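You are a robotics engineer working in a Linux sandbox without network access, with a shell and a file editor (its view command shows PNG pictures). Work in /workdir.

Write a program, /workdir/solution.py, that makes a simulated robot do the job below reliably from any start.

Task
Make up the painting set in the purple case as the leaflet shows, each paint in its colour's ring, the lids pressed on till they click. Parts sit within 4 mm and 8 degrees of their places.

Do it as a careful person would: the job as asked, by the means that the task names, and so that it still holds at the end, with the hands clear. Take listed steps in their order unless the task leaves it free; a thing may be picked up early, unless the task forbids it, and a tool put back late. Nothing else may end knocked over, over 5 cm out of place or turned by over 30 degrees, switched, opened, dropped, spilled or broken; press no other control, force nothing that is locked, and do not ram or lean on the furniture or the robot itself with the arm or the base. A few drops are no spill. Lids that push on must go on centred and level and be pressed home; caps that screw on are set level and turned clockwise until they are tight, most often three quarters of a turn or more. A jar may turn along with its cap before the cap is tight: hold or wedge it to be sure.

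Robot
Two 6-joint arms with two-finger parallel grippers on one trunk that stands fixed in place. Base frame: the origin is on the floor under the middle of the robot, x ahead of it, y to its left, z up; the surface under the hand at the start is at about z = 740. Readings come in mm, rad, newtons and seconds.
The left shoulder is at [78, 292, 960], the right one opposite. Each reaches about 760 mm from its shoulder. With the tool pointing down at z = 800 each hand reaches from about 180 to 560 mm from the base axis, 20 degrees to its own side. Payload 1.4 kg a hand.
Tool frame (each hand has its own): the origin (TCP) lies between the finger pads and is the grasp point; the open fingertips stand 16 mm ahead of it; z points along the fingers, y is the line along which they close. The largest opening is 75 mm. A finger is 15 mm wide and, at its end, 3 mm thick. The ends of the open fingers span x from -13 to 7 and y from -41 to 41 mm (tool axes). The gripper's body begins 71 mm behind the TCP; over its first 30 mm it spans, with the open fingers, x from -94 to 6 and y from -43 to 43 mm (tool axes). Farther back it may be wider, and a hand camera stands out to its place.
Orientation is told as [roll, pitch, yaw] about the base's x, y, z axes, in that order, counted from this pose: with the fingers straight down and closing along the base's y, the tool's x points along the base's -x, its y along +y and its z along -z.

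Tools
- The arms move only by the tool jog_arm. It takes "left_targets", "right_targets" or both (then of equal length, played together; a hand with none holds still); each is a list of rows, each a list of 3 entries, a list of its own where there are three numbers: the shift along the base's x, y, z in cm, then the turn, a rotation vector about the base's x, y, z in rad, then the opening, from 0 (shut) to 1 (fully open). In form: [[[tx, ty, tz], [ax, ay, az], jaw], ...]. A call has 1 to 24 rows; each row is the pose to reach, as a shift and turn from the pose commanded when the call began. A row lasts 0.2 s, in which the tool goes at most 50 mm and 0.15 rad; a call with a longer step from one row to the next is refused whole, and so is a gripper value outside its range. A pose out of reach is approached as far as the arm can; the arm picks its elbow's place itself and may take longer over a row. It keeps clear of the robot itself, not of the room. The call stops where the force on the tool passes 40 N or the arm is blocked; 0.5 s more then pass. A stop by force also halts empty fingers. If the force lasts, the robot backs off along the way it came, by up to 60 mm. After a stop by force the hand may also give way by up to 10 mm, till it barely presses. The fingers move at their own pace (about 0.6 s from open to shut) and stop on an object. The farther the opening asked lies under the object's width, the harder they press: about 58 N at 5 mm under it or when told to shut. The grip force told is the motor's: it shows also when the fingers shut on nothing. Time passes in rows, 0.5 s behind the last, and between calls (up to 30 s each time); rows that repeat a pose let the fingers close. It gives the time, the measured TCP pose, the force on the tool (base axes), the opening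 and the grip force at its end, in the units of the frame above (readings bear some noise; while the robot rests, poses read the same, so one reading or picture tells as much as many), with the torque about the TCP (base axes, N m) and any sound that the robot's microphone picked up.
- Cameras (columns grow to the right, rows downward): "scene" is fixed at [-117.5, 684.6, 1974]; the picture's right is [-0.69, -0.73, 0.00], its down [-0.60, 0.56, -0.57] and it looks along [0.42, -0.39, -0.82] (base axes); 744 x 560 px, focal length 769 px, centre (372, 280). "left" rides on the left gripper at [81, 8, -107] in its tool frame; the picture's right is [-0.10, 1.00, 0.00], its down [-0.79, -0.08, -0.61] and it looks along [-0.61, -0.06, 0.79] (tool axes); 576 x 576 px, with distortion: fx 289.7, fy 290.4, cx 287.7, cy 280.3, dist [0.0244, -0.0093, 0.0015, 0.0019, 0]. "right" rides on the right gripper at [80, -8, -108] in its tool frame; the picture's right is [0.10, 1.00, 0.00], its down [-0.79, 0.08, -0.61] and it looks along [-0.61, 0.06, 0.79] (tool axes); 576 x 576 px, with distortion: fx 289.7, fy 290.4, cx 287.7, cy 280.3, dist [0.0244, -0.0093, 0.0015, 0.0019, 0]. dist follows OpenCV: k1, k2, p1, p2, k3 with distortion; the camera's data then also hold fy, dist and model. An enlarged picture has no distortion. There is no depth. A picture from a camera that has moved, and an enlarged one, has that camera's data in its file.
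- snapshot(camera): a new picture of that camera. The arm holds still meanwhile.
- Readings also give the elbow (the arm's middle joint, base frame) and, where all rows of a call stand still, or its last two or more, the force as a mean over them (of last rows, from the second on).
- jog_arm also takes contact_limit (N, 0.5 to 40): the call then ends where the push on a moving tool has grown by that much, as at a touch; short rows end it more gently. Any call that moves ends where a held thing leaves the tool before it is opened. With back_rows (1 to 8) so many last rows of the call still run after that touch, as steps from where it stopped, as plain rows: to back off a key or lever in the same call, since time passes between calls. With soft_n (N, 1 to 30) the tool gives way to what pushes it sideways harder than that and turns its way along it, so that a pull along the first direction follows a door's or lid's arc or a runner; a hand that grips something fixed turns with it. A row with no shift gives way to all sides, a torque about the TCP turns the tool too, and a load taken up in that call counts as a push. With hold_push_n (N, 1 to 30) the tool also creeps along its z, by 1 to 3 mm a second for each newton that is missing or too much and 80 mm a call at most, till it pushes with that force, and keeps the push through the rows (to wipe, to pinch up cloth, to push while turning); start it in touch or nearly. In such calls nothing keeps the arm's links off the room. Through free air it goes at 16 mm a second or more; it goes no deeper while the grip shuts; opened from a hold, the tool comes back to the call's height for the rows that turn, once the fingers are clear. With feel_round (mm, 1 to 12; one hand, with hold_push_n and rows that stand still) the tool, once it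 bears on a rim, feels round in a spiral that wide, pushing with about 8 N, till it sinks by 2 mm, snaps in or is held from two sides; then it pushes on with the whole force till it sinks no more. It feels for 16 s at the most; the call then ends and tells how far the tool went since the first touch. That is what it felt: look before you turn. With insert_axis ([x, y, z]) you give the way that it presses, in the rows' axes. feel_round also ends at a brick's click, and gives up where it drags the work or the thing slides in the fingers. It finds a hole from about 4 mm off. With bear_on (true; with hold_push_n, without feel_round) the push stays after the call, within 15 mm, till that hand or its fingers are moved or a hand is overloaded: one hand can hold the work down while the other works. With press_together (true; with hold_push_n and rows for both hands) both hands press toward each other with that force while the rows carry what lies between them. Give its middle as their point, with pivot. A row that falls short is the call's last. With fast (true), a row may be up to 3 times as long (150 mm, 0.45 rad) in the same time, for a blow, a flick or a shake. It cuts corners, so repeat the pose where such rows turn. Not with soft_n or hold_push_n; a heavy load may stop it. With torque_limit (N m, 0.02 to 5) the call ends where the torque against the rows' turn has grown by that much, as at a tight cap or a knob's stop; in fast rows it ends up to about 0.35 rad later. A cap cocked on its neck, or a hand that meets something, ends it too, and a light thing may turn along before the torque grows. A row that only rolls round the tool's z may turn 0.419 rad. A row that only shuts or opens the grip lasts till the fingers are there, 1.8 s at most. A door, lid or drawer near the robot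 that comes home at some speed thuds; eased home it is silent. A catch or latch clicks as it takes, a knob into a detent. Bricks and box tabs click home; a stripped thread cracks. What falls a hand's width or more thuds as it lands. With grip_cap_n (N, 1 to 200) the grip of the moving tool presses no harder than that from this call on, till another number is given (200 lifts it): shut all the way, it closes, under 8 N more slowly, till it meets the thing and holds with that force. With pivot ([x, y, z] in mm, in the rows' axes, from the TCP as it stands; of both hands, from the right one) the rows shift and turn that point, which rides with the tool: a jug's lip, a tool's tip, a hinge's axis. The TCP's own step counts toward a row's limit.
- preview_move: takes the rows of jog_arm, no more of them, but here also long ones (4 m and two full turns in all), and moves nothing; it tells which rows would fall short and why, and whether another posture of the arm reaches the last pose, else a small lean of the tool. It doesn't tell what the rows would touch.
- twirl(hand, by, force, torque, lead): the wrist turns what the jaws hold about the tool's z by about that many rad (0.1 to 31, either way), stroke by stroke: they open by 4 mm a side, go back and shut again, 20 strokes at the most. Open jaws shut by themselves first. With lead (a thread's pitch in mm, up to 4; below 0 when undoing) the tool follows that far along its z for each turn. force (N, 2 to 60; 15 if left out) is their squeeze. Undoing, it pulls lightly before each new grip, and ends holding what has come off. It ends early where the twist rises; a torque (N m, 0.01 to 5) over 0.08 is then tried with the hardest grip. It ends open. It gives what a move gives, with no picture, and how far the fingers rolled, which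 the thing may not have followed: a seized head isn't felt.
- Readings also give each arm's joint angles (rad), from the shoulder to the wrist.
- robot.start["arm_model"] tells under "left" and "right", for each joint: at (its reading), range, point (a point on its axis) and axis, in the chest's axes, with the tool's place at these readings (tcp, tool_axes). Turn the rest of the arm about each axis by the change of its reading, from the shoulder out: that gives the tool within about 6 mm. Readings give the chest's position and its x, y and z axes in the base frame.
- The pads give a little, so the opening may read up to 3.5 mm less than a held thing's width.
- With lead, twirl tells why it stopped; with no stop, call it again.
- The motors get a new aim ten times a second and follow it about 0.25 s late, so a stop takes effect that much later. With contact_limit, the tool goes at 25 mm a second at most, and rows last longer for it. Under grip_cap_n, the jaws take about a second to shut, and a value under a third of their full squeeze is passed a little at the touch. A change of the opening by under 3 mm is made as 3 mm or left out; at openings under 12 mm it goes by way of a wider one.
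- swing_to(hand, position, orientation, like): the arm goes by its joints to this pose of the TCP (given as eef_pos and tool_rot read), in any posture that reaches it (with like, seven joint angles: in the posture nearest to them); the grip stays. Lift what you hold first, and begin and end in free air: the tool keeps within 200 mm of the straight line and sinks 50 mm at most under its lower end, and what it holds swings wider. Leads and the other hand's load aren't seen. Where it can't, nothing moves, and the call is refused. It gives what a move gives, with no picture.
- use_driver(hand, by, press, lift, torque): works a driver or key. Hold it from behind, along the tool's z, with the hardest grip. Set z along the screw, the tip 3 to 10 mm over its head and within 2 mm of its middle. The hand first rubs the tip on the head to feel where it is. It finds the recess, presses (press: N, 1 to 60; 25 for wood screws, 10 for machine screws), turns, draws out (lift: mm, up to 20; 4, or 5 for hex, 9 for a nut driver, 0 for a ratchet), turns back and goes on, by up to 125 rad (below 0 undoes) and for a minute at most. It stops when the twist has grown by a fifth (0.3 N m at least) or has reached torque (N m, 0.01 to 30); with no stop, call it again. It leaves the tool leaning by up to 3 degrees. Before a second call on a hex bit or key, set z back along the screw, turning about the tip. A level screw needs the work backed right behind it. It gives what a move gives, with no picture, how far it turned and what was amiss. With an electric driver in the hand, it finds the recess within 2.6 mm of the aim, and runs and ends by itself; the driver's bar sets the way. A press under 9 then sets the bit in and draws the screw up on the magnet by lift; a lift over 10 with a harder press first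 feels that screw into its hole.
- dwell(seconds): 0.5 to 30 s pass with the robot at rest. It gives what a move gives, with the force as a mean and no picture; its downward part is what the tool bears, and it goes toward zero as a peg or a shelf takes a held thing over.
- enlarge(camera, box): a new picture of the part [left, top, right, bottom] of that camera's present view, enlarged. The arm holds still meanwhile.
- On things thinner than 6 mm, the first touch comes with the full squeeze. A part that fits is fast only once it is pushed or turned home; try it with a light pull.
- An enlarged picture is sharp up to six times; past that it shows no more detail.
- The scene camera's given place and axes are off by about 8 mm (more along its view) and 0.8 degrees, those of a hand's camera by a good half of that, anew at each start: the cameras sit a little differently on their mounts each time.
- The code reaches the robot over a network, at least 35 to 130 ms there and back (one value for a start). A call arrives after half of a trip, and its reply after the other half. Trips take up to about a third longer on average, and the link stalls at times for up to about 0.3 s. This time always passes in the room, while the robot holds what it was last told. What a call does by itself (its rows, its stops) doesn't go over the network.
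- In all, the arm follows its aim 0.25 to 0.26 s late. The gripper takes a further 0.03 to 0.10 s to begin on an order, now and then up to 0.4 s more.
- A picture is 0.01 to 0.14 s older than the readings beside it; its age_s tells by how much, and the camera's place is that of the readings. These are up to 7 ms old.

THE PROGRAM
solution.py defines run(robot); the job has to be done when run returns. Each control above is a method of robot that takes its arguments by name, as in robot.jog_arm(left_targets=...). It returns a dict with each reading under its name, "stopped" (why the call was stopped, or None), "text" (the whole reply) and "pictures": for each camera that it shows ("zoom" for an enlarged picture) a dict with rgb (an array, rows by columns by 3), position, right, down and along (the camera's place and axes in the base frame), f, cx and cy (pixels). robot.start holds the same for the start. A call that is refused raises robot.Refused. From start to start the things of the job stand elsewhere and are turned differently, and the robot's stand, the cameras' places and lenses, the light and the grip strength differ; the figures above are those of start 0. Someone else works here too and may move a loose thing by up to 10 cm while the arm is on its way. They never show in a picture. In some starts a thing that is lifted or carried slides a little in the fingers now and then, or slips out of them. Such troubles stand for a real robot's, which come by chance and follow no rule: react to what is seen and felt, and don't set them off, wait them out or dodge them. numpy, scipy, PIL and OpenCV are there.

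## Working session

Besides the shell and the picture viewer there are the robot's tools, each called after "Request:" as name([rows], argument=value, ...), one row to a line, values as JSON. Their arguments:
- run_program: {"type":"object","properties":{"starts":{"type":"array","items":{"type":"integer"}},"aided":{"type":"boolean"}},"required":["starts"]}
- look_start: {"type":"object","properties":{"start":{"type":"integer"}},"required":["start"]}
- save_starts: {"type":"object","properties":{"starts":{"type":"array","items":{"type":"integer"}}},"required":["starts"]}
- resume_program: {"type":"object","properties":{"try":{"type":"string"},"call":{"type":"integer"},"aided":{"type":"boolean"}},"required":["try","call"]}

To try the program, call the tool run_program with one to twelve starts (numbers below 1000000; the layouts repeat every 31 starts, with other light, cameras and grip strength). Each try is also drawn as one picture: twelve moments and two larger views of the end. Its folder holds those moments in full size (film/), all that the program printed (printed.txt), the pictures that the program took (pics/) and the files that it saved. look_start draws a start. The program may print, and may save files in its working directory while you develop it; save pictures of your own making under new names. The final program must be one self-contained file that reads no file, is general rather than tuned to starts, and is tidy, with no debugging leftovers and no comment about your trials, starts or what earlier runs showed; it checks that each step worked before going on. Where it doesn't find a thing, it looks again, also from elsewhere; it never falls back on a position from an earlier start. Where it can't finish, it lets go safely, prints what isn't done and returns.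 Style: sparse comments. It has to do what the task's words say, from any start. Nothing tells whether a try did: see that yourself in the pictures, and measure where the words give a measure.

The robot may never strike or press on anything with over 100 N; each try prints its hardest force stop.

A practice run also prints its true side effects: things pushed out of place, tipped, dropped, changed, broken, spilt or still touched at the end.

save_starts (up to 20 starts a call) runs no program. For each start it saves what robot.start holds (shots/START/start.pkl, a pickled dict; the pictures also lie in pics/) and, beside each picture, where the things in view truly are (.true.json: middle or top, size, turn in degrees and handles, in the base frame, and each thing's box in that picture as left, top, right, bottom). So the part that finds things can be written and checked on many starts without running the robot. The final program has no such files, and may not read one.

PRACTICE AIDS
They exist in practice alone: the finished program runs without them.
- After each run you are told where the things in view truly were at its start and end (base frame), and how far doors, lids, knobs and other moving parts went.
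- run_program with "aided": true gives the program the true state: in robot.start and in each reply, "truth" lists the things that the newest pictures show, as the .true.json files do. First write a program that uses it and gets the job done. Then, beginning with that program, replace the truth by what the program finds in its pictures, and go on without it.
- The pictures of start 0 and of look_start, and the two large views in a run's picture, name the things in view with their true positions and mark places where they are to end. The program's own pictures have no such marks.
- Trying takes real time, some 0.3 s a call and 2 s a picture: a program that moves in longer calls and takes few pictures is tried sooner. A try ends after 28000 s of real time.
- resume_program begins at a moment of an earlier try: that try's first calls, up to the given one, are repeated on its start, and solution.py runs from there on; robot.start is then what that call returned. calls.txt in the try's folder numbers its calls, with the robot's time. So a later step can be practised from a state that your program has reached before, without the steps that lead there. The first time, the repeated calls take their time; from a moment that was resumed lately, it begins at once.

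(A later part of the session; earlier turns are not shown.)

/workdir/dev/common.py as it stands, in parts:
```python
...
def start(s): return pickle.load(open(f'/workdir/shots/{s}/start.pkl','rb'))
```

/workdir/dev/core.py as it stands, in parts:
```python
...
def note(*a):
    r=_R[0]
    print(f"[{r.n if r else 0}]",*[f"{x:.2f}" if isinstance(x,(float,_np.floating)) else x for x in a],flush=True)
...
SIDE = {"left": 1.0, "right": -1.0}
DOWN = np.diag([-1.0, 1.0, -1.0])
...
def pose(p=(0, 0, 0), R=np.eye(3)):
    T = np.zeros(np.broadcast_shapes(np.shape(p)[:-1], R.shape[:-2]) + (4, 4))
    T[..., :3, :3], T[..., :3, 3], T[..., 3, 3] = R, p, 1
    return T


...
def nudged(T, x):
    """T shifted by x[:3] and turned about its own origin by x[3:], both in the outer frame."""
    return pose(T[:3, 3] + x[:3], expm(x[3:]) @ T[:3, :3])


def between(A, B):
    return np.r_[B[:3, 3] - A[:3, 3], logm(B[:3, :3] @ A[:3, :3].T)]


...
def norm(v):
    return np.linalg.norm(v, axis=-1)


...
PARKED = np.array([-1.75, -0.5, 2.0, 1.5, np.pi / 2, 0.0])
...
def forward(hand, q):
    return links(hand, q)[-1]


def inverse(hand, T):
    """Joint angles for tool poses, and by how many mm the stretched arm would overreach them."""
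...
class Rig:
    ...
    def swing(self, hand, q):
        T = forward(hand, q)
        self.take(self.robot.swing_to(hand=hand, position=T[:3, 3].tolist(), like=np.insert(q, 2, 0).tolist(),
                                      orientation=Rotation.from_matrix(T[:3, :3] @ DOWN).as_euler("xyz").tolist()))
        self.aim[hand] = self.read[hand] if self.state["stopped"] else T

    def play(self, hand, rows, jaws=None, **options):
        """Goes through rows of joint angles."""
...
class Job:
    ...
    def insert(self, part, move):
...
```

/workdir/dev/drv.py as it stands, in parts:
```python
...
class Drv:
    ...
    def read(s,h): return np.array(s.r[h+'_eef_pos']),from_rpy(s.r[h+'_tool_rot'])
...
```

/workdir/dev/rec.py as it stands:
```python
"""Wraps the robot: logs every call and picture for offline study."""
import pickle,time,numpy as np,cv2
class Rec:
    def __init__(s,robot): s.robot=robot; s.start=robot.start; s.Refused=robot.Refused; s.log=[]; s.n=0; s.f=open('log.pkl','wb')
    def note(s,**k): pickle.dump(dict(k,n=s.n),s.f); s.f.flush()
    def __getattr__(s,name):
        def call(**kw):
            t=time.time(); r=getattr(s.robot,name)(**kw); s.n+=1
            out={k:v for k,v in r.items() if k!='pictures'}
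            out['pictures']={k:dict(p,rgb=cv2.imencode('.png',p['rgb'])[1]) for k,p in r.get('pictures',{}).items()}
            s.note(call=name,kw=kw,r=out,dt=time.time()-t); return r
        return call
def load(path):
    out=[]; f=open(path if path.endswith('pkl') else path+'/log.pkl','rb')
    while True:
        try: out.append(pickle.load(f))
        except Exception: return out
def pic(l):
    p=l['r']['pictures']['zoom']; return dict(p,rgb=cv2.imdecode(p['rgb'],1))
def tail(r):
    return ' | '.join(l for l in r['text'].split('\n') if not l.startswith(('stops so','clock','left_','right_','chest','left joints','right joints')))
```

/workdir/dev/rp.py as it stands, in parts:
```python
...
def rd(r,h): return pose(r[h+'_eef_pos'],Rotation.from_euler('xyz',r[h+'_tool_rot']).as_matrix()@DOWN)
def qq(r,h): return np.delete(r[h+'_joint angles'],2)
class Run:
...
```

```bash
cd /workdir; cat dev/head.py dev/tail.py dev/cl.py dev/e5.py; ls runs | tail -8; python3 dev/cl.py 018_start6 104 112
```

```text
import sys as _sys; _sys.path.insert(0,'/workdir/dev')
from rec import Rec as _Rec
import numpy as _np
_np.set_printoptions(suppress=True,precision=1,linewidth=190)
_R=[None]; _IMS=[]
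def note(*a):
    r=_R[0]
    print(f"[{r.n if r else 0}]",*[f"{x:.2f}" if isinstance(x,(float,_np.floating)) else x for x in a],flush=True)
def show(v,cam,f,size=75,px=240):
    r=_R[0]
    c=v.project(cam,f.pose[:3,3]+[0,0,8]); s=v.f/((f.pose[:3,3]-cam[:3,3])@cam[:3,2])*size/px*(2 if f.model.name=='brush' else 1)
    g=np.arange(px)-px/2; im=sample(v.rgb,c+s*vec(*np.meshgrid(g,g)))
    eye=inv(f.pose)@cam
    for P,col in((f.points,(255,0,0)),(v.project(eye,f.model.edges(eye[:3,3])[0]),(0,0,255))):
        for u in P: cv2.circle(im,tuple(((((u-c)/s+px/2)*16).clip(-9999,99999)).round().astype(int)),12,col,-1,cv2.LINE_AA,4)
    cv2.putText(im,f'{r.n if r else 0} {f.model.name} {f.share:.2f} {f.shown:.2f}',(3,12),0,.45,(255,255,0))
    if r: cv2.imwrite(f'fit_{r.n:04d}.jpg',im[...,::-1]); r.note(tag='fit',name=f.model.name,pose=f.pose,cam=cam,share=f.share,case=r.job.cal.case(),x=r.job.cal.x,held=r.job.held)
    else: _IMS.append(im)
def run(robot):
    robot=_R[0]=_Rec(robot); robot.job=Job(robot)
    try: robot.job.run()
    finally: note('clock',robot.job.rig.state['clock'])
"""cl.py RUN a b : the calls"""
import sys; sys.path.insert(0,'/workdir/dev')
from rp import *
R=Run(sys.argv[1])
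for n in range(int(sys.argv[2]),int(sys.argv[3])+1):
    if n not in R.L: break
    l=R.L[n]; kw=dict(l['kw']); r=l['r']
    if l['call']=='enlarge': print(n,'enlarge',kw['camera']); continue
    h=kw.get('hand') or ('left' if 'left_targets' in kw else 'right'); rows=kw.pop(h+'_targets',None)
    kw.pop('like',0); kw.pop('orientation',0); kw.pop('hand',0)
    if 'position' in kw: kw['position']=np.round(kw['position'],1).tolist()
    print(n,l['call'][:5],h[0],rows and f"{len(rows)}r {np.array(rows[-1][0])*10} jaw{rows[-1][2]*75:.0f}",kw or '','|',r[h+'_eef_pos'],r[h+'_force'],r[h+'_opening'],f"t{r['clock']}",tail(r)[:110])
def _run(self):
    self.prepare()
    W=self.world
    for names,n in ((list(FIGURES),2),(['brush'],1),(list(PAINTS),2),(['lid'],2)):
        for _ in range(n):
            todo=[p for name in names for p in W.loose(name)]
            if not todo: continue
            part=max(todo,key=self.urgency)
            for k in range(3):
                try: self.transfer(part)
                except Setback as e:
                    note('SETBACK',part.model.name,e); self.recover(part); break
                if part.place: break
    self.use(None)
Job.run=_run
_places=Job.places
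Job.places=lambda self,name:[p for p in _places(self,name) if name!='lid' or any(q.place==p and q.model.name==p for q in self.world.parts)]
016_start12
016_start22
016_start6
017_start21
017_start4
018_start12
018_start22
018_start6
104 jog_a l 6r [ 0.6  0.7 43.5] jaw38  | [479.4, 2.5, 813.2] [8.6, -5.2, -0.8] 38.1 t189.4 
105 enlarge left
106 jog_a l 20r [134.3 -63.9   4.7] jaw50  | [616.0, -59.6, 824.8] [-3.9, 3.0, -0.2] 50.1 t194.5 
107 enlarge left
108 enlarge left
109 jog_a l 13r [  5.9  -7.  -43.2] jaw44  | [603.5, -51.6, 786.5] [-2.4, 1.1, -2.6] 45.1 t196.8 stopped in row 6 (left hand): the force on the tool passed its limit at 40 N (the readings are from after the 
110 jog_a l 1r [ 0. -0.  0.] jaw75  | [595.0, -45.6, 769.3] [10.9, -7.5, -2.6] 75.0 t197.8 
111 jog_a l 22r [-299.2 -108.    19.6] jaw50  | [305.6, -158.6, 813.6] [0.1, -1.0, 0.7] 50.1 t203.0 
112 enlarge left
```

```bash
cd /workdir; cat dev/rp.py dev/rec.py; cat > /tmp/a.py <<'E'
import sys; sys.path.insert(0,'/workdir/dev')
from rp import *
np.set_printoptions(suppress=True,precision=3,linewidth=190)
for run,n,h in (('018_start6',109,'left'),):
    R=Run(run)
    for k in (n-3,n,n+1):
        r=R.L[k]['r']; print(k,r['text'][:900]); print(r[h+'_joint angles'])
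    print(np.array([np.r_[np.array(a)*10,b,c] for a,b,c in R.L[n]['kw'][h+'_targets']]))
E
python3 /tmp/a.py; python3 dev/cl.py 018_start12 103 114
```

```text
"""Replay helpers."""
import sys,glob,pickle; sys.path.insert(0,'/workdir/dev')
from core import *; import core; from rec import *; from mont import mont; from common import *
np.set_printoptions(suppress=True,precision=1,linewidth=190)
def rd(r,h): return pose(r[h+'_eef_pos'],Rotation.from_euler('xyz',r[h+'_tool_rot']).as_matrix()@DOWN)
def qq(r,h): return np.delete(r[h+'_joint angles'],2)
class Run:
    def __init__(s,name):
        s.d=glob.glob('/workdir/runs/'+name+'*')[0]; s.all=load(s.d); s.L={l['n']:l for l in s.all if 'call' in l}
        last={}
        for n in sorted(s.L):
            r=s.L[n]['r']; last.update({k:v for k,v in r.items() if k.startswith(('left','right'))}); r.update(last)
        s.fits=[l for l in s.all if l.get('tag')=='fit']
        n=int(s.d.split('start')[-1]); import json
        j=lambda h:json.load(open(f'{s.d}/pics/000_{h}.json'))
        s.mounts={}
        for l in s.L.values():
            if l['call']=='enlarge' and l['kw']['camera'] in SIDE and l['kw']['camera'] not in s.mounts and l['kw']['box'][2]-l['kw']['box'][0]>570:
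                h=l['kw']['camera']; s.mounts[h]=inv(rd(l['r'],h))@given_pose(l['r']['pictures']['zoom'])
    def cal(s,n):
        c=Calibration(s.mounts); f=min(s.fits,key=lambda f:abs(f['n']-n)); c.x=f['x'].copy(); return c
    def view(s,n,cal=None):
        l=s.L[n]; h=l['kw']['camera']; v=View(pic(l),h)
        if h in SIDE: v.q,v.opening=qq(l['r'],h),l['r'][h+'_opening']; hide_gripper(v,(cal or s.cal(n)).mount(h),1.5)
        return v
"""Wraps the robot: logs every call and picture for offline study."""
import pickle,time,numpy as np,cv2
class Rec:
    def __init__(s,robot): s.robot=robot; s.start=robot.start; s.Refused=robot.Refused; s.log=[]; s.n=0; s.f=open('log.pkl','wb')
    def note(s,**k): pickle.dump(dict(k,n=s.n),s.f); s.f.flush()
    def __getattr__(s,name):
        def call(**kw):
            t=time.time(); r=getattr(s.robot,name)(**kw); s.n+=1
            out={k:v for k,v in r.items() if k!='pictures'}
            out['pictures']={k:dict(p,rgb=cv2.imencode('.png',p['rgb'])[1]) for k,p in r.get('pictures',{}).items()}
            s.note(call=name,kw=kw,r=out,dt=time.time()-t); return r
        return call
def load(path):
    out=[]; f=open(path if path.endswith('pkl') else path+'/log.pkl','rb')
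    while True:
        try: out.append(pickle.load(f))
        except Exception: return out
def pic(l):
    p=l['r']['pictures']['zoom']; return dict(p,rgb=cv2.imdecode(p['rgb'],1))
def tail(r):
    return ' | '.join(l for l in r['text'].split('\n') if not l.startswith(('stops so','clock','left_','right_','chest','left joints','right joints')))
106 clock: 194.5
left_eef_pos: [616.0, -59.6, 824.8]
left_tool_rot: [-0.011, -0.773, -0.518]
left_force: [-3.9, 3.0, -0.2]
left_ft_torque: [-0.01, -0.05, -0.03]
left_opening: 50.1
left_gripper_force: 0.1
left_joint angles: [0.579, 1.29, 0.0, 0.543, 0.536, 1.602, 0.044]
left_elbow: [289.1, 149.9, 1032.9]
right_eef_pos: [37.1, -422.5, 1024.6]
right_tool_rot: [-0.004, -0.143, -1.75]
right_force: [0.1, -0.2, -0.3]
right_ft_torque: [0.0, 0.03, 0.03]
right_opening: 75.0
right_gripper_force: 0.0
right_joint angles: [-1.751, -0.499, 0.0, 2.0, 1.497, 1.574, -0.002]
right_elbow: [79.1, -195.1, 1191.9]
left joints allow a turn about the tool's z of: [2.094, -1.92]
chest position: [0.1, 0.1, 960.1]
chest axes: [[1.0, 0.0, 0.0], [0.0, 1.0, 0.0], [0.0, 0.0, 1.0]]
[0.579, 1.29, 0.0, 0.543, 0.536, 1.602, 0.044]
109 clock: 196.8
left_eef_pos: [603.5, -51.6, 786.5]
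left_tool_rot: [-0.005, -0.675, -0.522]
left_force: [-2.4, 1.1, -2.6]
left_ft_torque: [0.07, 0.13, -0.05]
left_opening: 45.1
left_gripper_force: 0.2
left_joint angles: [0.579, 1.381, 0.0, 0.464, 0.621, 1.6, 0.044]
left_elbow: [293.9, 147.1, 1009.9]
right_eef_pos: [37.0, -422.4, 1024.6]
right_tool_rot: [-0.004, -0.143, -1.749]
right_force: [-0.1, -0.1, 0.4]
right_ft_torque: [0.02, 0.04, 0.0]
right_opening: 75.0
right_gripper_force: 0.1
right_joint angles: [-1.751, -0.499, 0.0, 2.0, 1.497, 1.574, -0.002]
right_elbow: [79.1, -195.1, 1191.9]
left joints allow a turn about the tool's z of: [2.094, -1.92]
chest position: [0.1, 0.1, 960.1]
chest axes: [[1.0, 0.0, 0.0], [0.0, 1.0, 0.0], [0.0, 0.0, 1.0]]
stops so far: 1, the hardest at 40 N
stopped in row 6 (left hand): the force on the tool passed its limit at 40 N (the readings are from after the
[0.579, 1.381, 0.0, 0.464, 0.621, 1.6, 0.044]
110 clock: 197.8
left_eef_pos: [595.0, -45.6, 769.3]
left_tool_rot: [-0.002, -0.633, -0.523]
left_force: [10.9, -7.5, -2.6]
left_mean force: [7.93, -5.17, -1.72]
left_ft_torque: [0.05, 0.1, -0.02]
left_opening: 75.0
left_gripper_force: 0.0
left_joint angles: [0.578, 1.374, 0.0, 0.525, 0.609, 1.6, 0.044]
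left_elbow: [294.0, 147.0, 1011.9]
right_eef_pos: [37.0, -422.4, 1024.6]
right_tool_rot: [-0.004, -0.143, -1.749]
right_force: [0.0, -0.1, -0.1]
right_mean force: [0.05, -0.31, 0.14]
right_ft_torque: [0.02, 0.02, 0.02]
right_opening: 75.0
right_gripper_force: 0.0
right_joint angles: [-1.751, -0.499, 0.0, 2.0, 1.497, 1.574, -0.002]
right_elbow: [79.1, -195.1, 1191.9]
left joints allow a turn about the tool's z of: [2.094, -1.92]
chest position: [0.1, 0.1, 960.1]
chest axes: [[1.0, 0.0, 0.0], [0.0, 1.0, 0.0], [0.0, 0.0, 1.0]]
stops so far: 1, the hardest at 40 N
[0.578, 1.374, 0.0, 0.525, 0.609, 1.6, 0.044]
[[  9.949   0.04   23.166  -0.014  -0.021  -0.006   0.586]
 [  9.949   0.04   23.166  -0.014  -0.021  -0.006   0.586]
 [  7.517  -2.042  14.122  -0.009  -0.013  -0.003   0.586]
 [  6.012  -3.353   7.787  -0.005  -0.007  -0.002   0.586]
 [  4.974  -4.332   2.449  -0.003  -0.004  -0.001   0.586]
 [  4.356  -5.043  -2.11   -0.001  -0.001  -0.      0.586]
 [  4.682  -5.794 -10.772  -0.      0.      0.      0.586]
 [  5.259  -6.256 -18.368  -0.      0.      0.      0.586]
 [  5.743  -6.659 -25.965  -0.      0.      0.      0.586]
 [  6.003  -6.92  -33.563  -0.      0.      0.      0.586]
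 [  5.957  -6.986 -41.164  -0.      0.      0.      0.586]
 [  5.946  -6.998 -42.665  -0.      0.      0.      0.586]
 [  5.943  -7.002 -43.165  -0.      0.      0.      0.586]]
103 enlarge right
104 jog_a r 24r [-49.9 437.1  57.3] jaw0  | [430.5, 98.0, 817.9] [-1.0, -0.9, 1.5] 34.7 t205.7 
105 jog_a r 2r [-0.2  1.2  1.5] jaw0  | [427.2, 100.9, 807.8] [6.0, 7.4, -0.4] 34.7 t206.7 
106 enlarge right
107 enlarge right
108 jog_a r 13r [ -7.8  -8.5 -10. ] jaw0  | [420.2, 91.8, 806.0] [-4.7, -3.0, -5.7] 35.0 t209.1 stopped in row 6 (right hand): the force on the tool passed its limit at 40 N (the readings are from after the
109 jog_a r 1r [-0. -0.  0.] jaw75  | [429.7, 102.5, 828.1] [5.4, 4.9, 1.5] 75.0 t210.1 
110 jog_a r 20r [ -57.9 -419.7    3. ] jaw50  | [373.9, -318.4, 833.1] [-0.4, 0.3, 1.0] 51.5 t214.7 
111 enlarge right
112 enlarge right
113 jog_a r 13r [ -5.   -7.3 -60.4] jaw49  | [367.8, -325.9, 773.3] [0.3, 0.1, 1.0] 48.7 t218.3 
114 enlarge right
```

```bash
cd /workdir; cat > /tmp/a.py <<'E'
import sys; sys.path.insert(0,'/workdir/dev')
from rp import *
np.set_printoptions(suppress=True,precision=3,linewidth=190)
for run,n,h in (('018_start6',109,'left'),('018_start12',108,'right')):
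    R=Run(run)
    for k in (n-4,n-3,n,n+1):
        r=R.L[k]['r']; print(k,tail(r)); print(qq(r,h))
    r=R.L[n-3]['r']; A=rd(r,h)
    for a,b,c in R.L[n]['kw'][h+'_targets']:
        x=np.r_[np.array(a)*10,b]; print(x, inverse(h,nudged(A,x)))
E
python3 /tmp/a.py; grep -n "" runs/018_start12/printed.txt | sed -n '/\[10[0-9]\]/p;/\[11[0-9]\]/p' | cut -c1-220
```

```text
105 1.01 times; it has an f, cx and cy of its own
[0.536 1.127 0.761 1.18  1.571 1.222]
106 
[0.579 1.29  0.543 0.536 1.602 0.044]
109 stopped in row 6 (left hand): the force on the tool passed its limit at 40 N (the readings are from after the stop); the commanded pose is now the measured one
[0.579 1.381 0.464 0.621 1.6   0.044]
110 
[0.578 1.374 0.525 0.609 1.6   0.044]
[ 9.949  0.04  23.166 -0.014 -0.021 -0.006] (array([0.569, 1.401, 0.24 , 0.702, 1.591, 0.033]), np.float64(-0.23266181332905944))
[ 9.949  0.04  23.166 -0.014 -0.021 -0.006] (array([0.569, 1.401, 0.24 , 0.702, 1.591, 0.033]), np.float64(-0.23266181332905944))
[ 7.517 -2.042 14.122 -0.009 -0.013 -0.003] (array([0.574, 1.416, 0.24 , 0.697, 1.596, 0.038]), np.float64(-0.1290134085235195))
[ 6.012 -3.353  7.787 -0.005 -0.007 -0.002] (array([0.578, 1.427, 0.24 , 0.693, 1.6  , 0.042]), np.float64(-0.055627231489211226))
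[ 4.974 -4.332  2.449 -0.003 -0.004 -0.001] (array([0.58 , 1.432, 0.249, 0.684, 1.602, 0.044]), np.float64(0.004682999872898108))
[ 4.356 -5.043 -2.11  -0.001 -0.001 -0.   ] (array([0.582, 1.43 , 0.269, 0.669, 1.604, 0.046]), np.float64(0.05293893648206449))
[  4.682  -5.794 -10.772  -0.      0.      0.   ] (array([0.583, 1.44 , 0.283, 0.646, 1.605, 0.047]), np.float64(0.12003194091812475))
[  5.259  -6.256 -18.368  -0.      0.      0.   ] (array([0.583, 1.45 , 0.291, 0.627, 1.605, 0.047]), np.float64(0.16952896143016005))
[  5.743  -6.659 -25.965  -0.      0.      0.   ] (array([0.583, 1.462, 0.298, 0.609, 1.605, 0.047]), np.float64(0.21658064180815018))
[  6.003  -6.92  -33.563  -0.      0.      0.   ] (array([0.583, 1.466, 0.32 , 0.583, 1.605, 0.047]), np.float64(0.41356199462131826))
[  5.957  -6.986 -41.164  -0.      0.      0.   ] (array([0.583, 1.463, 0.356, 0.55 , 1.605, 0.047]), np.float64(0.8600531696138205))
[  5.946  -6.998 -42.665  -0.      0.      0.   ] (array([0.583, 1.464, 0.361, 0.545, 1.605, 0.047]), np.float64(0.9367076897090101))
[  5.943  -7.002 -43.165  -0.      0.      0.   ] (array([0.584, 1.464, 0.362, 0.543, 1.605, 0.047]), np.float64(0.961382990805987))
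104 
[0.794 1.236 0.518 1.206 1.707 1.038]
105 
[0.803 1.262 0.503 1.204 1.709 1.044]
108 stopped in row 6 (right hand): the force on the tool passed its limit at 40 N (the readings are from after the stop); the commanded pose is now the measured one
[0.775 1.272 0.494 1.253 1.627 1.025]
109 
[0.777 1.22  0.517 1.204 1.628 1.025]
[-1.877 -3.987 -1.417 -0.017  0.015 -0.001] (array([0.8  , 1.278, 0.475, 1.238, 1.711, 1.043]), np.float64(3.5414612070741214))
[-2.307 -5.039  2.965 -0.02   0.018 -0.002] (array([0.799, 1.284, 0.445, 1.267, 1.711, 1.042]), np.float64(2.7011883881237964))
[-4.985 -7.529  2.749 -0.006  0.055  0.003] (array([0.788, 1.289, 0.438, 1.284, 1.672, 1.032]), np.float64(2.5298279025703323))
[ -6.654 -10.624   5.837   0.012   0.092   0.008] (array([0.774, 1.288, 0.431, 1.303, 1.632, 1.018]), np.float64(2.3447332741961873))
[ -4.915 -10.413   7.111   0.017   0.09    0.009] (array([0.771, 1.299, 0.404, 1.315, 1.629, 1.015]), np.float64(1.7357578707214998))
[-2.649 -9.626  6.561  0.021  0.089  0.01 ] (array([0.768, 1.329, 0.345, 1.339, 1.627, 1.012]), np.float64(0.7089177730670144))
[ -4.571 -13.038   3.571   0.01    0.103   0.009] (array([0.766, 1.339, 0.338, 1.355, 1.624, 1.009]), np.float64(0.6184673207740161))
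[ -4.571 -13.038   3.571   0.01    0.103   0.009] (array([0.766, 1.339, 0.338, 1.355, 1.624, 1.009]), np.float64(0.6184673207739024))
[ -5.83  -11.207  -1.857   0.005   0.102   0.008] (array([0.771, 1.354, 0.329, 1.352, 1.629, 1.015]), np.float64(0.5031554245480265))
[ -6.641 -10.084  -5.253   0.001   0.101   0.008] (array([0.775, 1.363, 0.322, 1.351, 1.633, 1.019]), np.float64(0.43085651424007665))
[-7.237 -9.286 -7.699 -0.001  0.101  0.007] (array([0.777, 1.371, 0.317, 1.351, 1.635, 1.021]), np.float64(0.37869505232140455))
[-7.639 -8.758 -9.33  -0.003  0.1    0.007] (array([0.779, 1.376, 0.313, 1.35 , 1.637, 1.023]), np.float64(0.343872198822055))
[ -7.807  -8.54  -10.01   -0.003   0.1     0.007] (array([0.78 , 1.378, 0.312, 1.35 , 1.638, 1.024]), np.float64(0.3293513456433175))
71:[101] lying lid [ 0.7 -0.5 -0.6] 737.96 0.94 1.00
72:[101] around [ 1.8 -1.1  0.2] -1.12 [-0.1 -0.1  0.1] miss [ 1.2 -0.6  0.8] [-0.3 -0.2  0.4]
73:[102] gripped 34.70 34.96 22.10
74:[103] in hand [-0.1 -0.8 -0.1] [ 0.  -0.2  0. ] 1.00 0.64
75:[106] in hand [ 0.3 -0.   0.4] [-0.7 -5.   0.1] 0.95 0.62
76:[107] case right 305 0.79 3.11
77:[108] SETBACK lid the arm stopped: stopped in row 6 (right hand): the force on the tool passed its limit at 40 N (the readings are from after the stop); the commanded pose is now the measured one
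78:[109] PLAN lid [ 365.  -320.3] right 19.00 red 4.11
79:[111] lying lid [ 2.8  0.5 -1.1] 738.87 0.99 1.00
80:[112] lying lid [ 0.1  0.  -0.1] 738.74 1.00 1.00
81:[112] PLAN lid [ 367.9 -319.8] right 19.00 red 2.38
82:[114] lying lid [ 0.8  0.1 -0.8] 737.90 0.99 1.00
83:[114] around [ 0.1 -3.2 -7.7] -3.69 [-3.7  2.9 -0.8] miss [-0.7 -3.3 -6.9] [ -6.7  -7.1 -14. ]
84:[116] lying lid [ 0.1 -0.  -0.2] 737.69 0.98 1.00
85:[116] around [-0.7 -1.2 -3.3] -1.41 [-3.8  2.7 -0.9] miss [-0.7 -1.2 -3.1] [ -7.3  -9.7 -18.8]
86:[118] lying lid [ 0.1 -0.8 -0.1] 737.61 0.96 1.00
87:[118] around [ 0.5 -1.2 -0.1] -1.24 [-3.7  2.9 -0.9] miss [ 0.3 -0.4  0. ] [ -7.8 -10.7 -21.2]
88:[119] gripped 34.40 34.96 22.10
```

```bash
cd /workdir; cat >> dev/rp.py <<'E'
def aims(R):
    """n -> (hand, list of commanded poses of the rows)"""
    A={}; out={}
    for n in sorted(R.L):
        l=R.L[n]; kw=l['kw']; r=l['r']
        if l['call']=='swing_to':
            h=kw['hand']; A[h]=pose(kw['position'],Rotation.from_euler('xyz',kw['orientation']).as_matrix()@DOWN); out[n]=(h,[A[h]])
        elif l['call']=='jog_arm':
            h='left' if 'left_targets' in kw else 'right'
            if h not in A: continue
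            Ts=[nudged(A[h],np.r_[np.array(a)*10,b]) for a,b,c in kw[h+'_targets']]; out[n]=(h,Ts)
            A[h]=rd(r,h) if r['stopped'] else Ts[-1]
    return out
E
cat > /tmp/a.py <<'E'
import sys; sys.path.insert(0,'/workdir/dev')
from rp import *
np.set_printoptions(suppress=True,precision=3,linewidth=190)
for run,n in (('018_start6',109),('018_start12',108)):
    R=Run(run); A=aims(R)
    for k in (n-3,n):
        h,Ts=A[k]; print(k)
        for T in Ts[-13:]: print('  ',T[:3,3],*inverse(h,T))
        r=R.L[k]['r']; print('read',r[h+'_eef_pos'],qq(r,h),between(forward(h,qq(r,h)),rd(r,h)))
E
python3 /tmp/a.py
```

```text
106
   [565.713 -36.776 821.953] [0.616 1.229 0.578 0.806 1.777 0.404] 7.322030946026359
   [575.466 -40.806 824.828] [0.611 1.233 0.573 0.757 1.758 0.338] 7.139011732067104
   [585.219 -44.836 827.703] [0.606 1.241 0.563 0.712 1.735 0.272] 6.707608323857755
   [594.712 -48.57  830.622] [0.599 1.246 0.561 0.663 1.706 0.208] 6.608695772091721
   [604.205 -52.303 833.542] [0.591 1.257 0.547 0.621 1.672 0.146] 6.07669978343165
   [616.822 -56.479 838.74 ] [0.577 1.268 0.535 0.563 1.617 0.063] 5.58767837453712
   [621.664 -57.029 843.015] [0.57  1.268 0.528 0.547 1.595 0.035] 5.330569750122436
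   [621.664 -57.029 843.015] [0.57  1.268 0.528 0.547 1.595 0.035] 5.330569750122436
   [618.98  -58.913 834.505] [0.576 1.279 0.535 0.54  1.601 0.041] 5.600190256436008
   [617.249 -60.048 829.194] [0.579 1.285 0.54  0.536 1.604 0.044] 5.772062121274814
   [615.977 -60.844 825.375] [0.582 1.29  0.543 0.533 1.607 0.047] 5.89740920931763
   [615.118 -61.365 822.83 ] [0.583 1.293 0.545 0.53  1.608 0.048] 5.981717630157334
   [614.758 -61.58  821.771] [0.584 1.294 0.546 0.529 1.609 0.049] 6.017021705397383
read [616.0, -59.6, 824.8] [0.579 1.29  0.543 0.536 1.602 0.044] [ 0.056 -0.045 -0.056  0.    -0.     0.   ]
109
   [624.707 -61.54  844.937] [0.574 1.388 0.28  0.676 1.597 0.038] 0.10080749857229421
   [624.707 -61.54  844.937] [0.574 1.388 0.28  0.676 1.597 0.038] 0.10080749857229421
   [622.274 -63.621 835.893] [0.579 1.399 0.287 0.668 1.603 0.043] 0.1415985250829408
   [620.77  -64.933 829.558] [0.583 1.407 0.292 0.662 1.606 0.047] 0.17165038418988843
   [619.732 -65.912 824.22 ] [0.585 1.415 0.295 0.655 1.609 0.05 ] 0.19621345263192325
   [619.113 -66.622 819.661] [0.587 1.422 0.298 0.649 1.611 0.051] 0.2148376764458817
   [619.439 -67.374 810.999] [0.588 1.437 0.3   0.633 1.611 0.052] 0.23047333259535208
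   [620.017 -67.836 803.403] [0.588 1.452 0.301 0.618 1.611 0.052] 0.2360716304071957
   [620.501 -68.238 795.806] [0.588 1.466 0.301 0.603 1.611 0.052] 0.2392493268311
   [620.761 -68.499 788.207] [0.588 1.472 0.318 0.579 1.612 0.052] 0.39241816687501796
   [620.714 -68.566 780.607] [0.588 1.471 0.351 0.547 1.612 0.052] 0.7951306550730806
   [620.704 -68.578 779.106] [0.588 1.472 0.356 0.542 1.612 0.052] 0.8631377377785157
   [620.7   -68.582 778.606] [0.588 1.472 0.357 0.54  1.612 0.052] 0.8849301525036708
read [603.5, -51.6, 786.5] [0.579 1.381 0.464 0.621 1.6   0.044] [0.091 0.158 0.27  0.001 0.001 0.001]
105
   [429.985 105.724 819.493] [0.804 1.245 0.494 1.202 1.708 1.044] 4.137797676660057
   [429.933 106.075 819.947] [0.805 1.243 0.495 1.201 1.708 1.045] 4.167195666954171
read [427.2, 100.9, 807.8] [0.803 1.262 0.503 1.204 1.709 1.044] [ 0.27  -0.434  0.105 -0.    -0.001 -0.001]
108
   [428.056 102.088 818.53 ] [0.803 1.263 0.458 1.24  1.709 1.044] 3.0584402116140836
   [427.626 101.036 822.912] [0.802 1.273 0.421 1.271 1.709 1.043] 2.115464955951552
   [424.948  98.546 822.696] [0.79  1.277 0.414 1.289 1.67  1.034] 1.955322266390226
   [423.279  95.451 825.784] [0.776 1.278 0.404 1.31  1.629 1.021] 1.7214309576547748
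   [425.018  95.663 827.058] [0.773 1.292 0.371 1.325 1.627 1.019] 1.095444749616945
   [427.284  96.45  826.507] [0.771 1.339 0.279 1.366 1.624 1.016] 0.09628161920022649
   [425.362  93.038 823.518] [0.768 1.349 0.27  1.383 1.621 1.013] 0.05738591391639147
   [425.362  93.038 823.518] [0.768 1.349 0.27  1.383 1.621 1.013] 0.05738591391650516
   [424.102  94.869 818.09 ] [0.774 1.359 0.27  1.376 1.627 1.019] 0.05738591391639147
   [423.292  95.992 814.694] [0.777 1.366 0.27  1.371 1.63  1.022] 0.05738591391639147
   [422.696  96.79  812.248] [0.78  1.37  0.27  1.368 1.633 1.025] 0.05738591391639147
   [422.294  97.317 810.616] [0.781 1.373 0.27  1.366 1.635 1.027] 0.057385913916277786
   [422.126  97.536 809.937] [0.782 1.375 0.27  1.365 1.635 1.027] 0.05738591391639147
read [420.2, 91.8, 806.0] [0.775 1.272 0.494 1.253 1.627 1.025] [ 0.414 -0.061  0.073  0.001  0.    -0.   ]
```

```bash
cd /workdir; cat > /tmp/b.py <<'E'
import sys,os; sys.path.insert(0,'/workdir/dev')
from rp import *
np.set_printoptions(suppress=True,precision=3,linewidth=190)
for d in sorted(glob.glob('runs/0*')):
    if not os.path.exists(d+'/log.pkl'): continue
    try: R=Run(d[5:]); A=aims(R)
    except Exception as e: print(d,e); continue
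    for n,(h,Ts) in A.items():
        q=inverse(h,np.array(Ts))[0]; r=R.L[n]['r']
        if q[:,2].min()<0.6 or r['stopped']:
            print(d[5:],n,R.L[n]['call'][:5],len(Ts),'q3 min %.2f last %.2f read %.2f'%(q[:,2].min(),q[-1,2],qq(r,h)[2]),'F %.0f'%norm(np.array(r[h+'_force'])),(r['stopped'] or '')[:60])
E
python3 /tmp/b.py | tail -70
```

```text
runs/005_start6 'list' object has no attribute 'get'
runs/006_start6 'list' object has no attribute 'get'
runs/007_start1 'list' object has no attribute 'get'
runs/007_start11 'list' object has no attribute 'get'
runs/007_start22 'list' object has no attribute 'get'
runs/007_start29 'list' object has no attribute 'get'
runs/008_start12 'list' object has no attribute 'get'
runs/008_start21 'list' object has no attribute 'get'
runs/008_start25 'list' object has no attribute 'get'
runs/008_start6 'list' object has no attribute 'get'
runs/009_start6 'list' object has no attribute 'get'
runs/010_start12 'list' object has no attribute 'get'
runs/010_start6 'list' object has no attribute 'get'
011_start26 60 jog_a 7 q3 min 1.25 last 1.29 read 1.28 F 7 stopped in row 7 (right hand): the force on the tool passed 
012_start21 190 jog_a 11 q3 min 0.49 last 0.49 read 0.50 F 7 
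012_start21 193 jog_a 3 q3 min 0.54 last 0.61 read 0.58 F 3 
012_start21 199 jog_a 10 q3 min 0.59 last 0.63 read 0.62 F 4 
012_start21 201 jog_a 3 q3 min 0.52 last 0.52 read 0.53 F 11 
012_start21 203 jog_a 10 q3 min 0.49 last 0.72 read 0.75 F 10 
012_start21 233 jog_a 14 q3 min 0.39 last 0.81 read 0.81 F 4 
012_start21 336 jog_a 24 q3 min 0.57 last 0.79 read 0.80 F 8 
012_start6 78 jog_a 12 q3 min 0.56 last 0.70 read 0.67 F 4 
012_start6 104 jog_a 5 q3 min 0.40 last 0.60 read 0.58 F 13 
012_start6 106 jog_a 24 q3 min 0.25 last 0.27 read 0.48 F 9 stopped in row 23 (left hand): the force on the tool passed 
012_start6 107 jog_a 1 q3 min 0.47 last 0.47 read 0.48 F 2 
012_start6 190 jog_a 11 q3 min 0.27 last 0.46 read 0.52 F 11 
runs/013_start6 'left_eef_pos'
015_start12 90 jog_a 2 q3 min 1.41 last 1.41 read 1.40 F 1 stopped in row 2 (left hand): it sank and bears again, or is
015_start12 159 jog_a 2 q3 min 1.38 last 1.38 read 1.42 F 4 stopped in row 2 (right hand): it sank and bears again, or i
015_start12 162 jog_a 1 q3 min 1.42 last 1.42 read 1.44 F 2 stopped in row 1 (right hand): the force on the tool passed 
015_start22 130 jog_a 1 q3 min 2.01 last 2.01 read 2.03 F 1 stopped in row 1 (right hand): the force on the tool passed 
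015_start22 136 jog_a 24 q3 min 0.27 last 0.32 read 0.50 F 10 stopped in row 10 (right hand): the force on the tool passed
015_start22 137 jog_a 1 q3 min 0.50 last 0.50 read 0.55 F 24 
015_start22 138 jog_a 9 q3 min 0.50 last 0.92 read 0.54 F 9 stopped in row 2 (right hand): the force on the tool passed 
015_start22 139 jog_a 1 q3 min 0.53 last 0.53 read 0.55 F 10 
015_start22 140 jog_a 15 q3 min 0.50 last 2.37 read 2.34 F 3 
015_start6 93 jog_a 2 q3 min 2.04 last 2.04 read 2.02 F 1 stopped in row 2 (left hand): it sank and bears again, or is
015_start6 117 jog_a 5 q3 min 0.55 last 0.55 read 0.84 F 5 
015_start6 122 jog_a 2 q3 min 0.81 last 0.81 read 0.83 F 1 stopped in row 2 (left hand): it sank and bears again, or is
015_start6 146 jog_a 5 q3 min 0.24 last 0.24 read 0.87 F 5 
015_start6 173 jog_a 2 q3 min 1.67 last 1.67 read 1.78 F 0 stopped in row 2 (left hand): it sank and bears again, or is
015_start6 231 jog_a 2 q3 min 1.00 last 1.00 read 1.07 F 4 stopped in row 2 (left hand): it sank and bears again, or is
015_start6 264 jog_a 6 q3 min 0.45 last 0.45 read 0.76 F 5 
015_start6 272 jog_a 1 q3 min 0.74 last 0.74 read 0.92 F 4 stopped in row 1 (right hand): the force on the tool passed 
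018_start12 92 jog_a 13 q3 min 0.54 last 0.69 read 0.70 F 2 
018_start12 94 jog_a 14 q3 min 0.47 last 0.59 read 0.59 F 4 
018_start12 96 jog_a 1 q3 min 0.59 last 0.59 read 0.62 F 9 
018_start12 104 jog_a 24 q3 min 0.48 last 0.49 read 0.52 F 2 
018_start12 105 jog_a 2 q3 min 0.49 last 0.49 read 0.50 F 10 
018_start12 108 jog_a 13 q3 min 0.27 last 0.27 read 0.49 F 8 stopped in row 6 (right hand): the force on the tool passed 
018_start12 109 jog_a 1 q3 min 0.49 last 0.49 read 0.52 F 7 
018_start12 110 jog_a 20 q3 min 0.56 last 2.38 read 2.36 F 1 
018_start12 162 jog_a 15 q3 min 0.29 last 0.31 read 0.47 F 6 
018_start12 165 jog_a 1 q3 min 0.31 last 0.31 read 0.50 F 19 
018_start12 166 jog_a 14 q3 min 0.53 last 2.07 read 1.99 F 3 
018_start6 106 jog_a 20 q3 min 0.53 last 0.55 read 0.54 F 5 
018_start6 109 jog_a 13 q3 min 0.28 last 0.36 read 0.46 F 4 stopped in row 6 (left hand): the force on the tool passed i
018_start6 110 jog_a 1 q3 min 0.45 last 0.45 read 0.53 F 13 
018_start6 111 jog_a 22 q3 min 0.55 last 0.75 read 0.77 F 1 
```

```bash
cd /workdir; python3 - <<'E'
import pickle
s=pickle.load(open('shots/6/start.pkl','rb'))
m=s['arm_model']['left']
print(m if not isinstance(m,dict) else '\n'.join(f'{k}: {v}' for k,v in m.items()))
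E
python3 dev/cl.py 018_start12 160 167; sed -n '/\[15[89]\]/p;/\[16[0-9]\]/p' runs/018_start12/printed.txt | cut -c1-200; python3 dev/cl.py 015_start22 134 140;python3 dev/cl.py 012_start6 104 108; python3 dev/cl.py 012_start6 189 192
```

```text
at: [0.50946, 0.22148, 0.0, 1.49662, 1.41808, 1.56416, 0.50859]
range: [[-2.58309, 3.01942], [-1.53589, 2.05949], [0.0, 0.0], [0.03491, 3.05433], [-1.53589, 1.53589], [0.03491, 3.10669], [-2.05949, 2.05949]]
point: [[60.0, 300.0, -40.9], [77.4, 290.2, 0.0], [77.4, 290.2, 0.0], [128.1, 261.9, 257.5], [347.3, 139.4, 280.9], [382.2, 120.0, 207.1], [347.7, 139.0, 171.6]]
axis: [[0.0, 0.0, -1.0], [0.4877, 0.873, 0.0], [0.0, 0.0, 0.0], [0.4877, 0.873, 0.0], [0.4877, 0.873, 0.0], [0.873, -0.4877, 0.0053], [-0.0014, 0.0084, 1.0]]
slides: [False, False, False, False, False, False, False]
tcp: [303.9, 137.9, 40.6]
tool_axes: [[-1.0, 0.001, -0.0014], [0.001, 1.0, -0.0084], [0.0014, -0.0084, -1.0]]
160 enlarge right
161 jog_a r 18r [ 10.3  -7.6 -45.9] jaw0  | [448.5, 111.8, 809.3] [3.1, 3.1, 3.6] 34.4 t286.7 
162 jog_a r 15r [ 5.6  3.3 31.9] jaw0  | [444.7, 109.7, 825.4] [-4.4, -3.8, 0.0] 34.1 t290.3 
163 enlarge right
164 enlarge right
165 jog_a r 1r [0. 0. 0.] jaw75  | [440.1, 105.4, 813.1] [-14.2, -12.2, -2.6] 74.7 t292.0 
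166 jog_a r 14r [-111.5 -405.9  135. ] jaw75  | [340.0, -293.9, 959.5] [2.8, -0.1, 1.4] 74.7 t295.4 
167 swing r None {'position': [37.9, -421.9, 1024.8]} | [37.4, -426.1, 1028.7] [0.8, -1.5, 2.2] 74.7 t297.4 
[159] in hand [-9.4 -0.2  7.8] [-1.5 -7.3 -0.5] 0.64 0.58
[160] case right 209 0.83 0.37
[161] EDGE lid off [ -0.1  -9.2 -27.8] [-1.1 10.9 -0.9] miss [ -6.1  -6.2 -13.4] u [-1.   0.1] end [12.4  8.6 11.8] [ 4.3 -5.6  0.3]
[163] in hand [  8.3   0.8 -13.6] [ 1.3  0.4 -0.1] 0.69 0.65
[164] no case right 39 0.12
[164] SETBACK lid the case is not where it was
[167] clock 297.40
134 jog_a r 11r [ 208.7 -274.     1.8] jaw50  | [569.5, -429.5, 816.7] [-9.2, 1.4, 0.0] 50.0 t288.7 
135 enlarge right
136 jog_a r 24r [10.8  3.4  1.2] jaw50  | [583.1, -434.1, 804.2] [-9.6, 1.7, -0.3] 50.0 t291.9 stopped in row 10 (right hand): the force on the tool passed its limit at 40 N (the readings are from after th
137 jog_a r 1r [0. 0. 0.] jaw75  | [558.6, -430.5, 769.5] [-22.9, 4.1, -4.6] 74.7 t292.9 
138 jog_a r 9r [-121.8 -126.8   18.1] jaw50  | [555.7, -429.8, 761.4] [8.4, -1.2, -0.9] 71.0 t293.9 stopped in row 2 (right hand): the force on the tool passed its limit at 40 N (the readings are from after the
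139 jog_a r 1r [0. 0. 0.] jaw75  | [559.1, -431.3, 770.7] [9.5, -1.8, -1.5] 74.7 t294.7 
140 jog_a r 15r [-294.8    9.5   48.5] jaw50  | [267.7, -423.7, 821.7] [3.1, -1.2, 0.6] 50.0 t299.1 
104 jog_a l 5r [12.1 -5.7  9.7] jaw54  | [588.6, 192.9, 805.0] [12.2, -1.7, -2.5] 54.3 t159.8 
105 enlarge left
106 jog_a l 24r [-19.6   0.5 -19. ] jaw54  | [573.1, 194.7, 785.4] [9.1, -1.9, -1.4] 54.3 t165.4 stopped in row 23 (left hand): the force on the tool passed its limit at 40 N (the readings are from after the
107 jog_a l 1r [0. 0. 0.] jaw75  | [573.5, 197.6, 790.8] [1.0, -1.3, 0.4] 75.0 t166.3 
108 jog_a l 8r [-330.1  -37.4   28.9] jaw64  | [248.6, 157.6, 822.6] [5.0, -0.9, -0.9] 65.0 t169.4 
189 enlarge left
190 jog_a l 11r [129.8 -71.6   0.8] jaw50  | [618.7, -60.2, 833.1] [9.9, -5.6, -0.8] 49.8 t267.1 
191 enlarge left
192 jog_a l 1r [ 8.  -1.1 -6.6] jaw43  | [624.2, -63.5, 811.1] [10.6, -7.7, -1.5] 43.1 t268.7 
```

```bash
cd /workdir; cat dev/build.py; cat > dev/e6.py <<'E'
def _run(self):
    rig=self.rig; np.set_printoptions(precision=3)
    for hand in SIDE: rig.swing(hand,PARKED)
    for hand in SIDE:
        base=np.array([-0.3,0.9,0.8,0.6,np.pi/2,0])
        rig.swing(hand,base)
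        for q3 in (0.65,0.58,0.54,0.5,0.46,0.42,0.38,0.34,0.3,0.42,0.6):
            q=base.copy(); q[2]=q3; q[1]=base[1]+(0.8-q3)*0.5+0.25; q[3]=base[3]+(0.8-q3)*0.5-0.25
            try: rig.play(hand,[q]*4)
            except Setback as e: note('STOP')
            note(hand,q[1:4],rig.q(hand)[1:4],between(forward(hand,q),rig.read[hand])[:3].round(1),rig.state[hand+'_force'],rig.state['text'].split('\n')[-1][:100] if 'chest' not in rig.state['text'].split('\n')[-1] else '')
        if hand=='left':
            rows=[[[k*0.15*np.cos(0.3),k*0.15*np.sin(0.3),0],[0,0,0],1] for k in range(1,12)]
            note(rig.robot.preview_move(left_targets=rows)['text'][-600:])
        for q3 in (0.45,0.35):
            q=base.copy(); q[2]=q3; q[1]=base[1]+(0.8-q3)*0.5+0.25; q[3]=base[3]+(0.8-q3)*0.5-0.25
            try: rig.swing(hand,q)
            except rig.robot.Refused as e: note('refused',str(e)[:200]); continue
            note('swing',q[1:4],rig.q(hand)[1:4],between(forward(hand,q),rig.read[hand])[:3].round(1),rig.state[hand+'_force'],rig.state['stopped'])
        rig.swing(hand,PARKED)
Job.run=_run
E
python3 dev/build.py dev/e6.py
```

```text
"""core.py: for offline use; solution.py: the dev build, or the final one with `final`."""
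import glob,sys,re
text=''.join(open(f).read() for f in sorted(glob.glob('/workdir/src/*.py')))
head,tail=[open(f'/workdir/dev/{n}.py').read() for n in ('head','tail')]
open('/workdir/dev/core.py','w').write(head+text)
if 'final' in sys.argv:
    open('/workdir/solution.py','w').write(''.join(l for l in text.splitlines(True) if not l.rstrip().endswith('# dev')))
else:
    extra=open(sys.argv[1]).read() if len(sys.argv)>1 else ''
    open('/workdir/solution.py','w').write(head+text+'\n'+extra+'\n'+tail)
```

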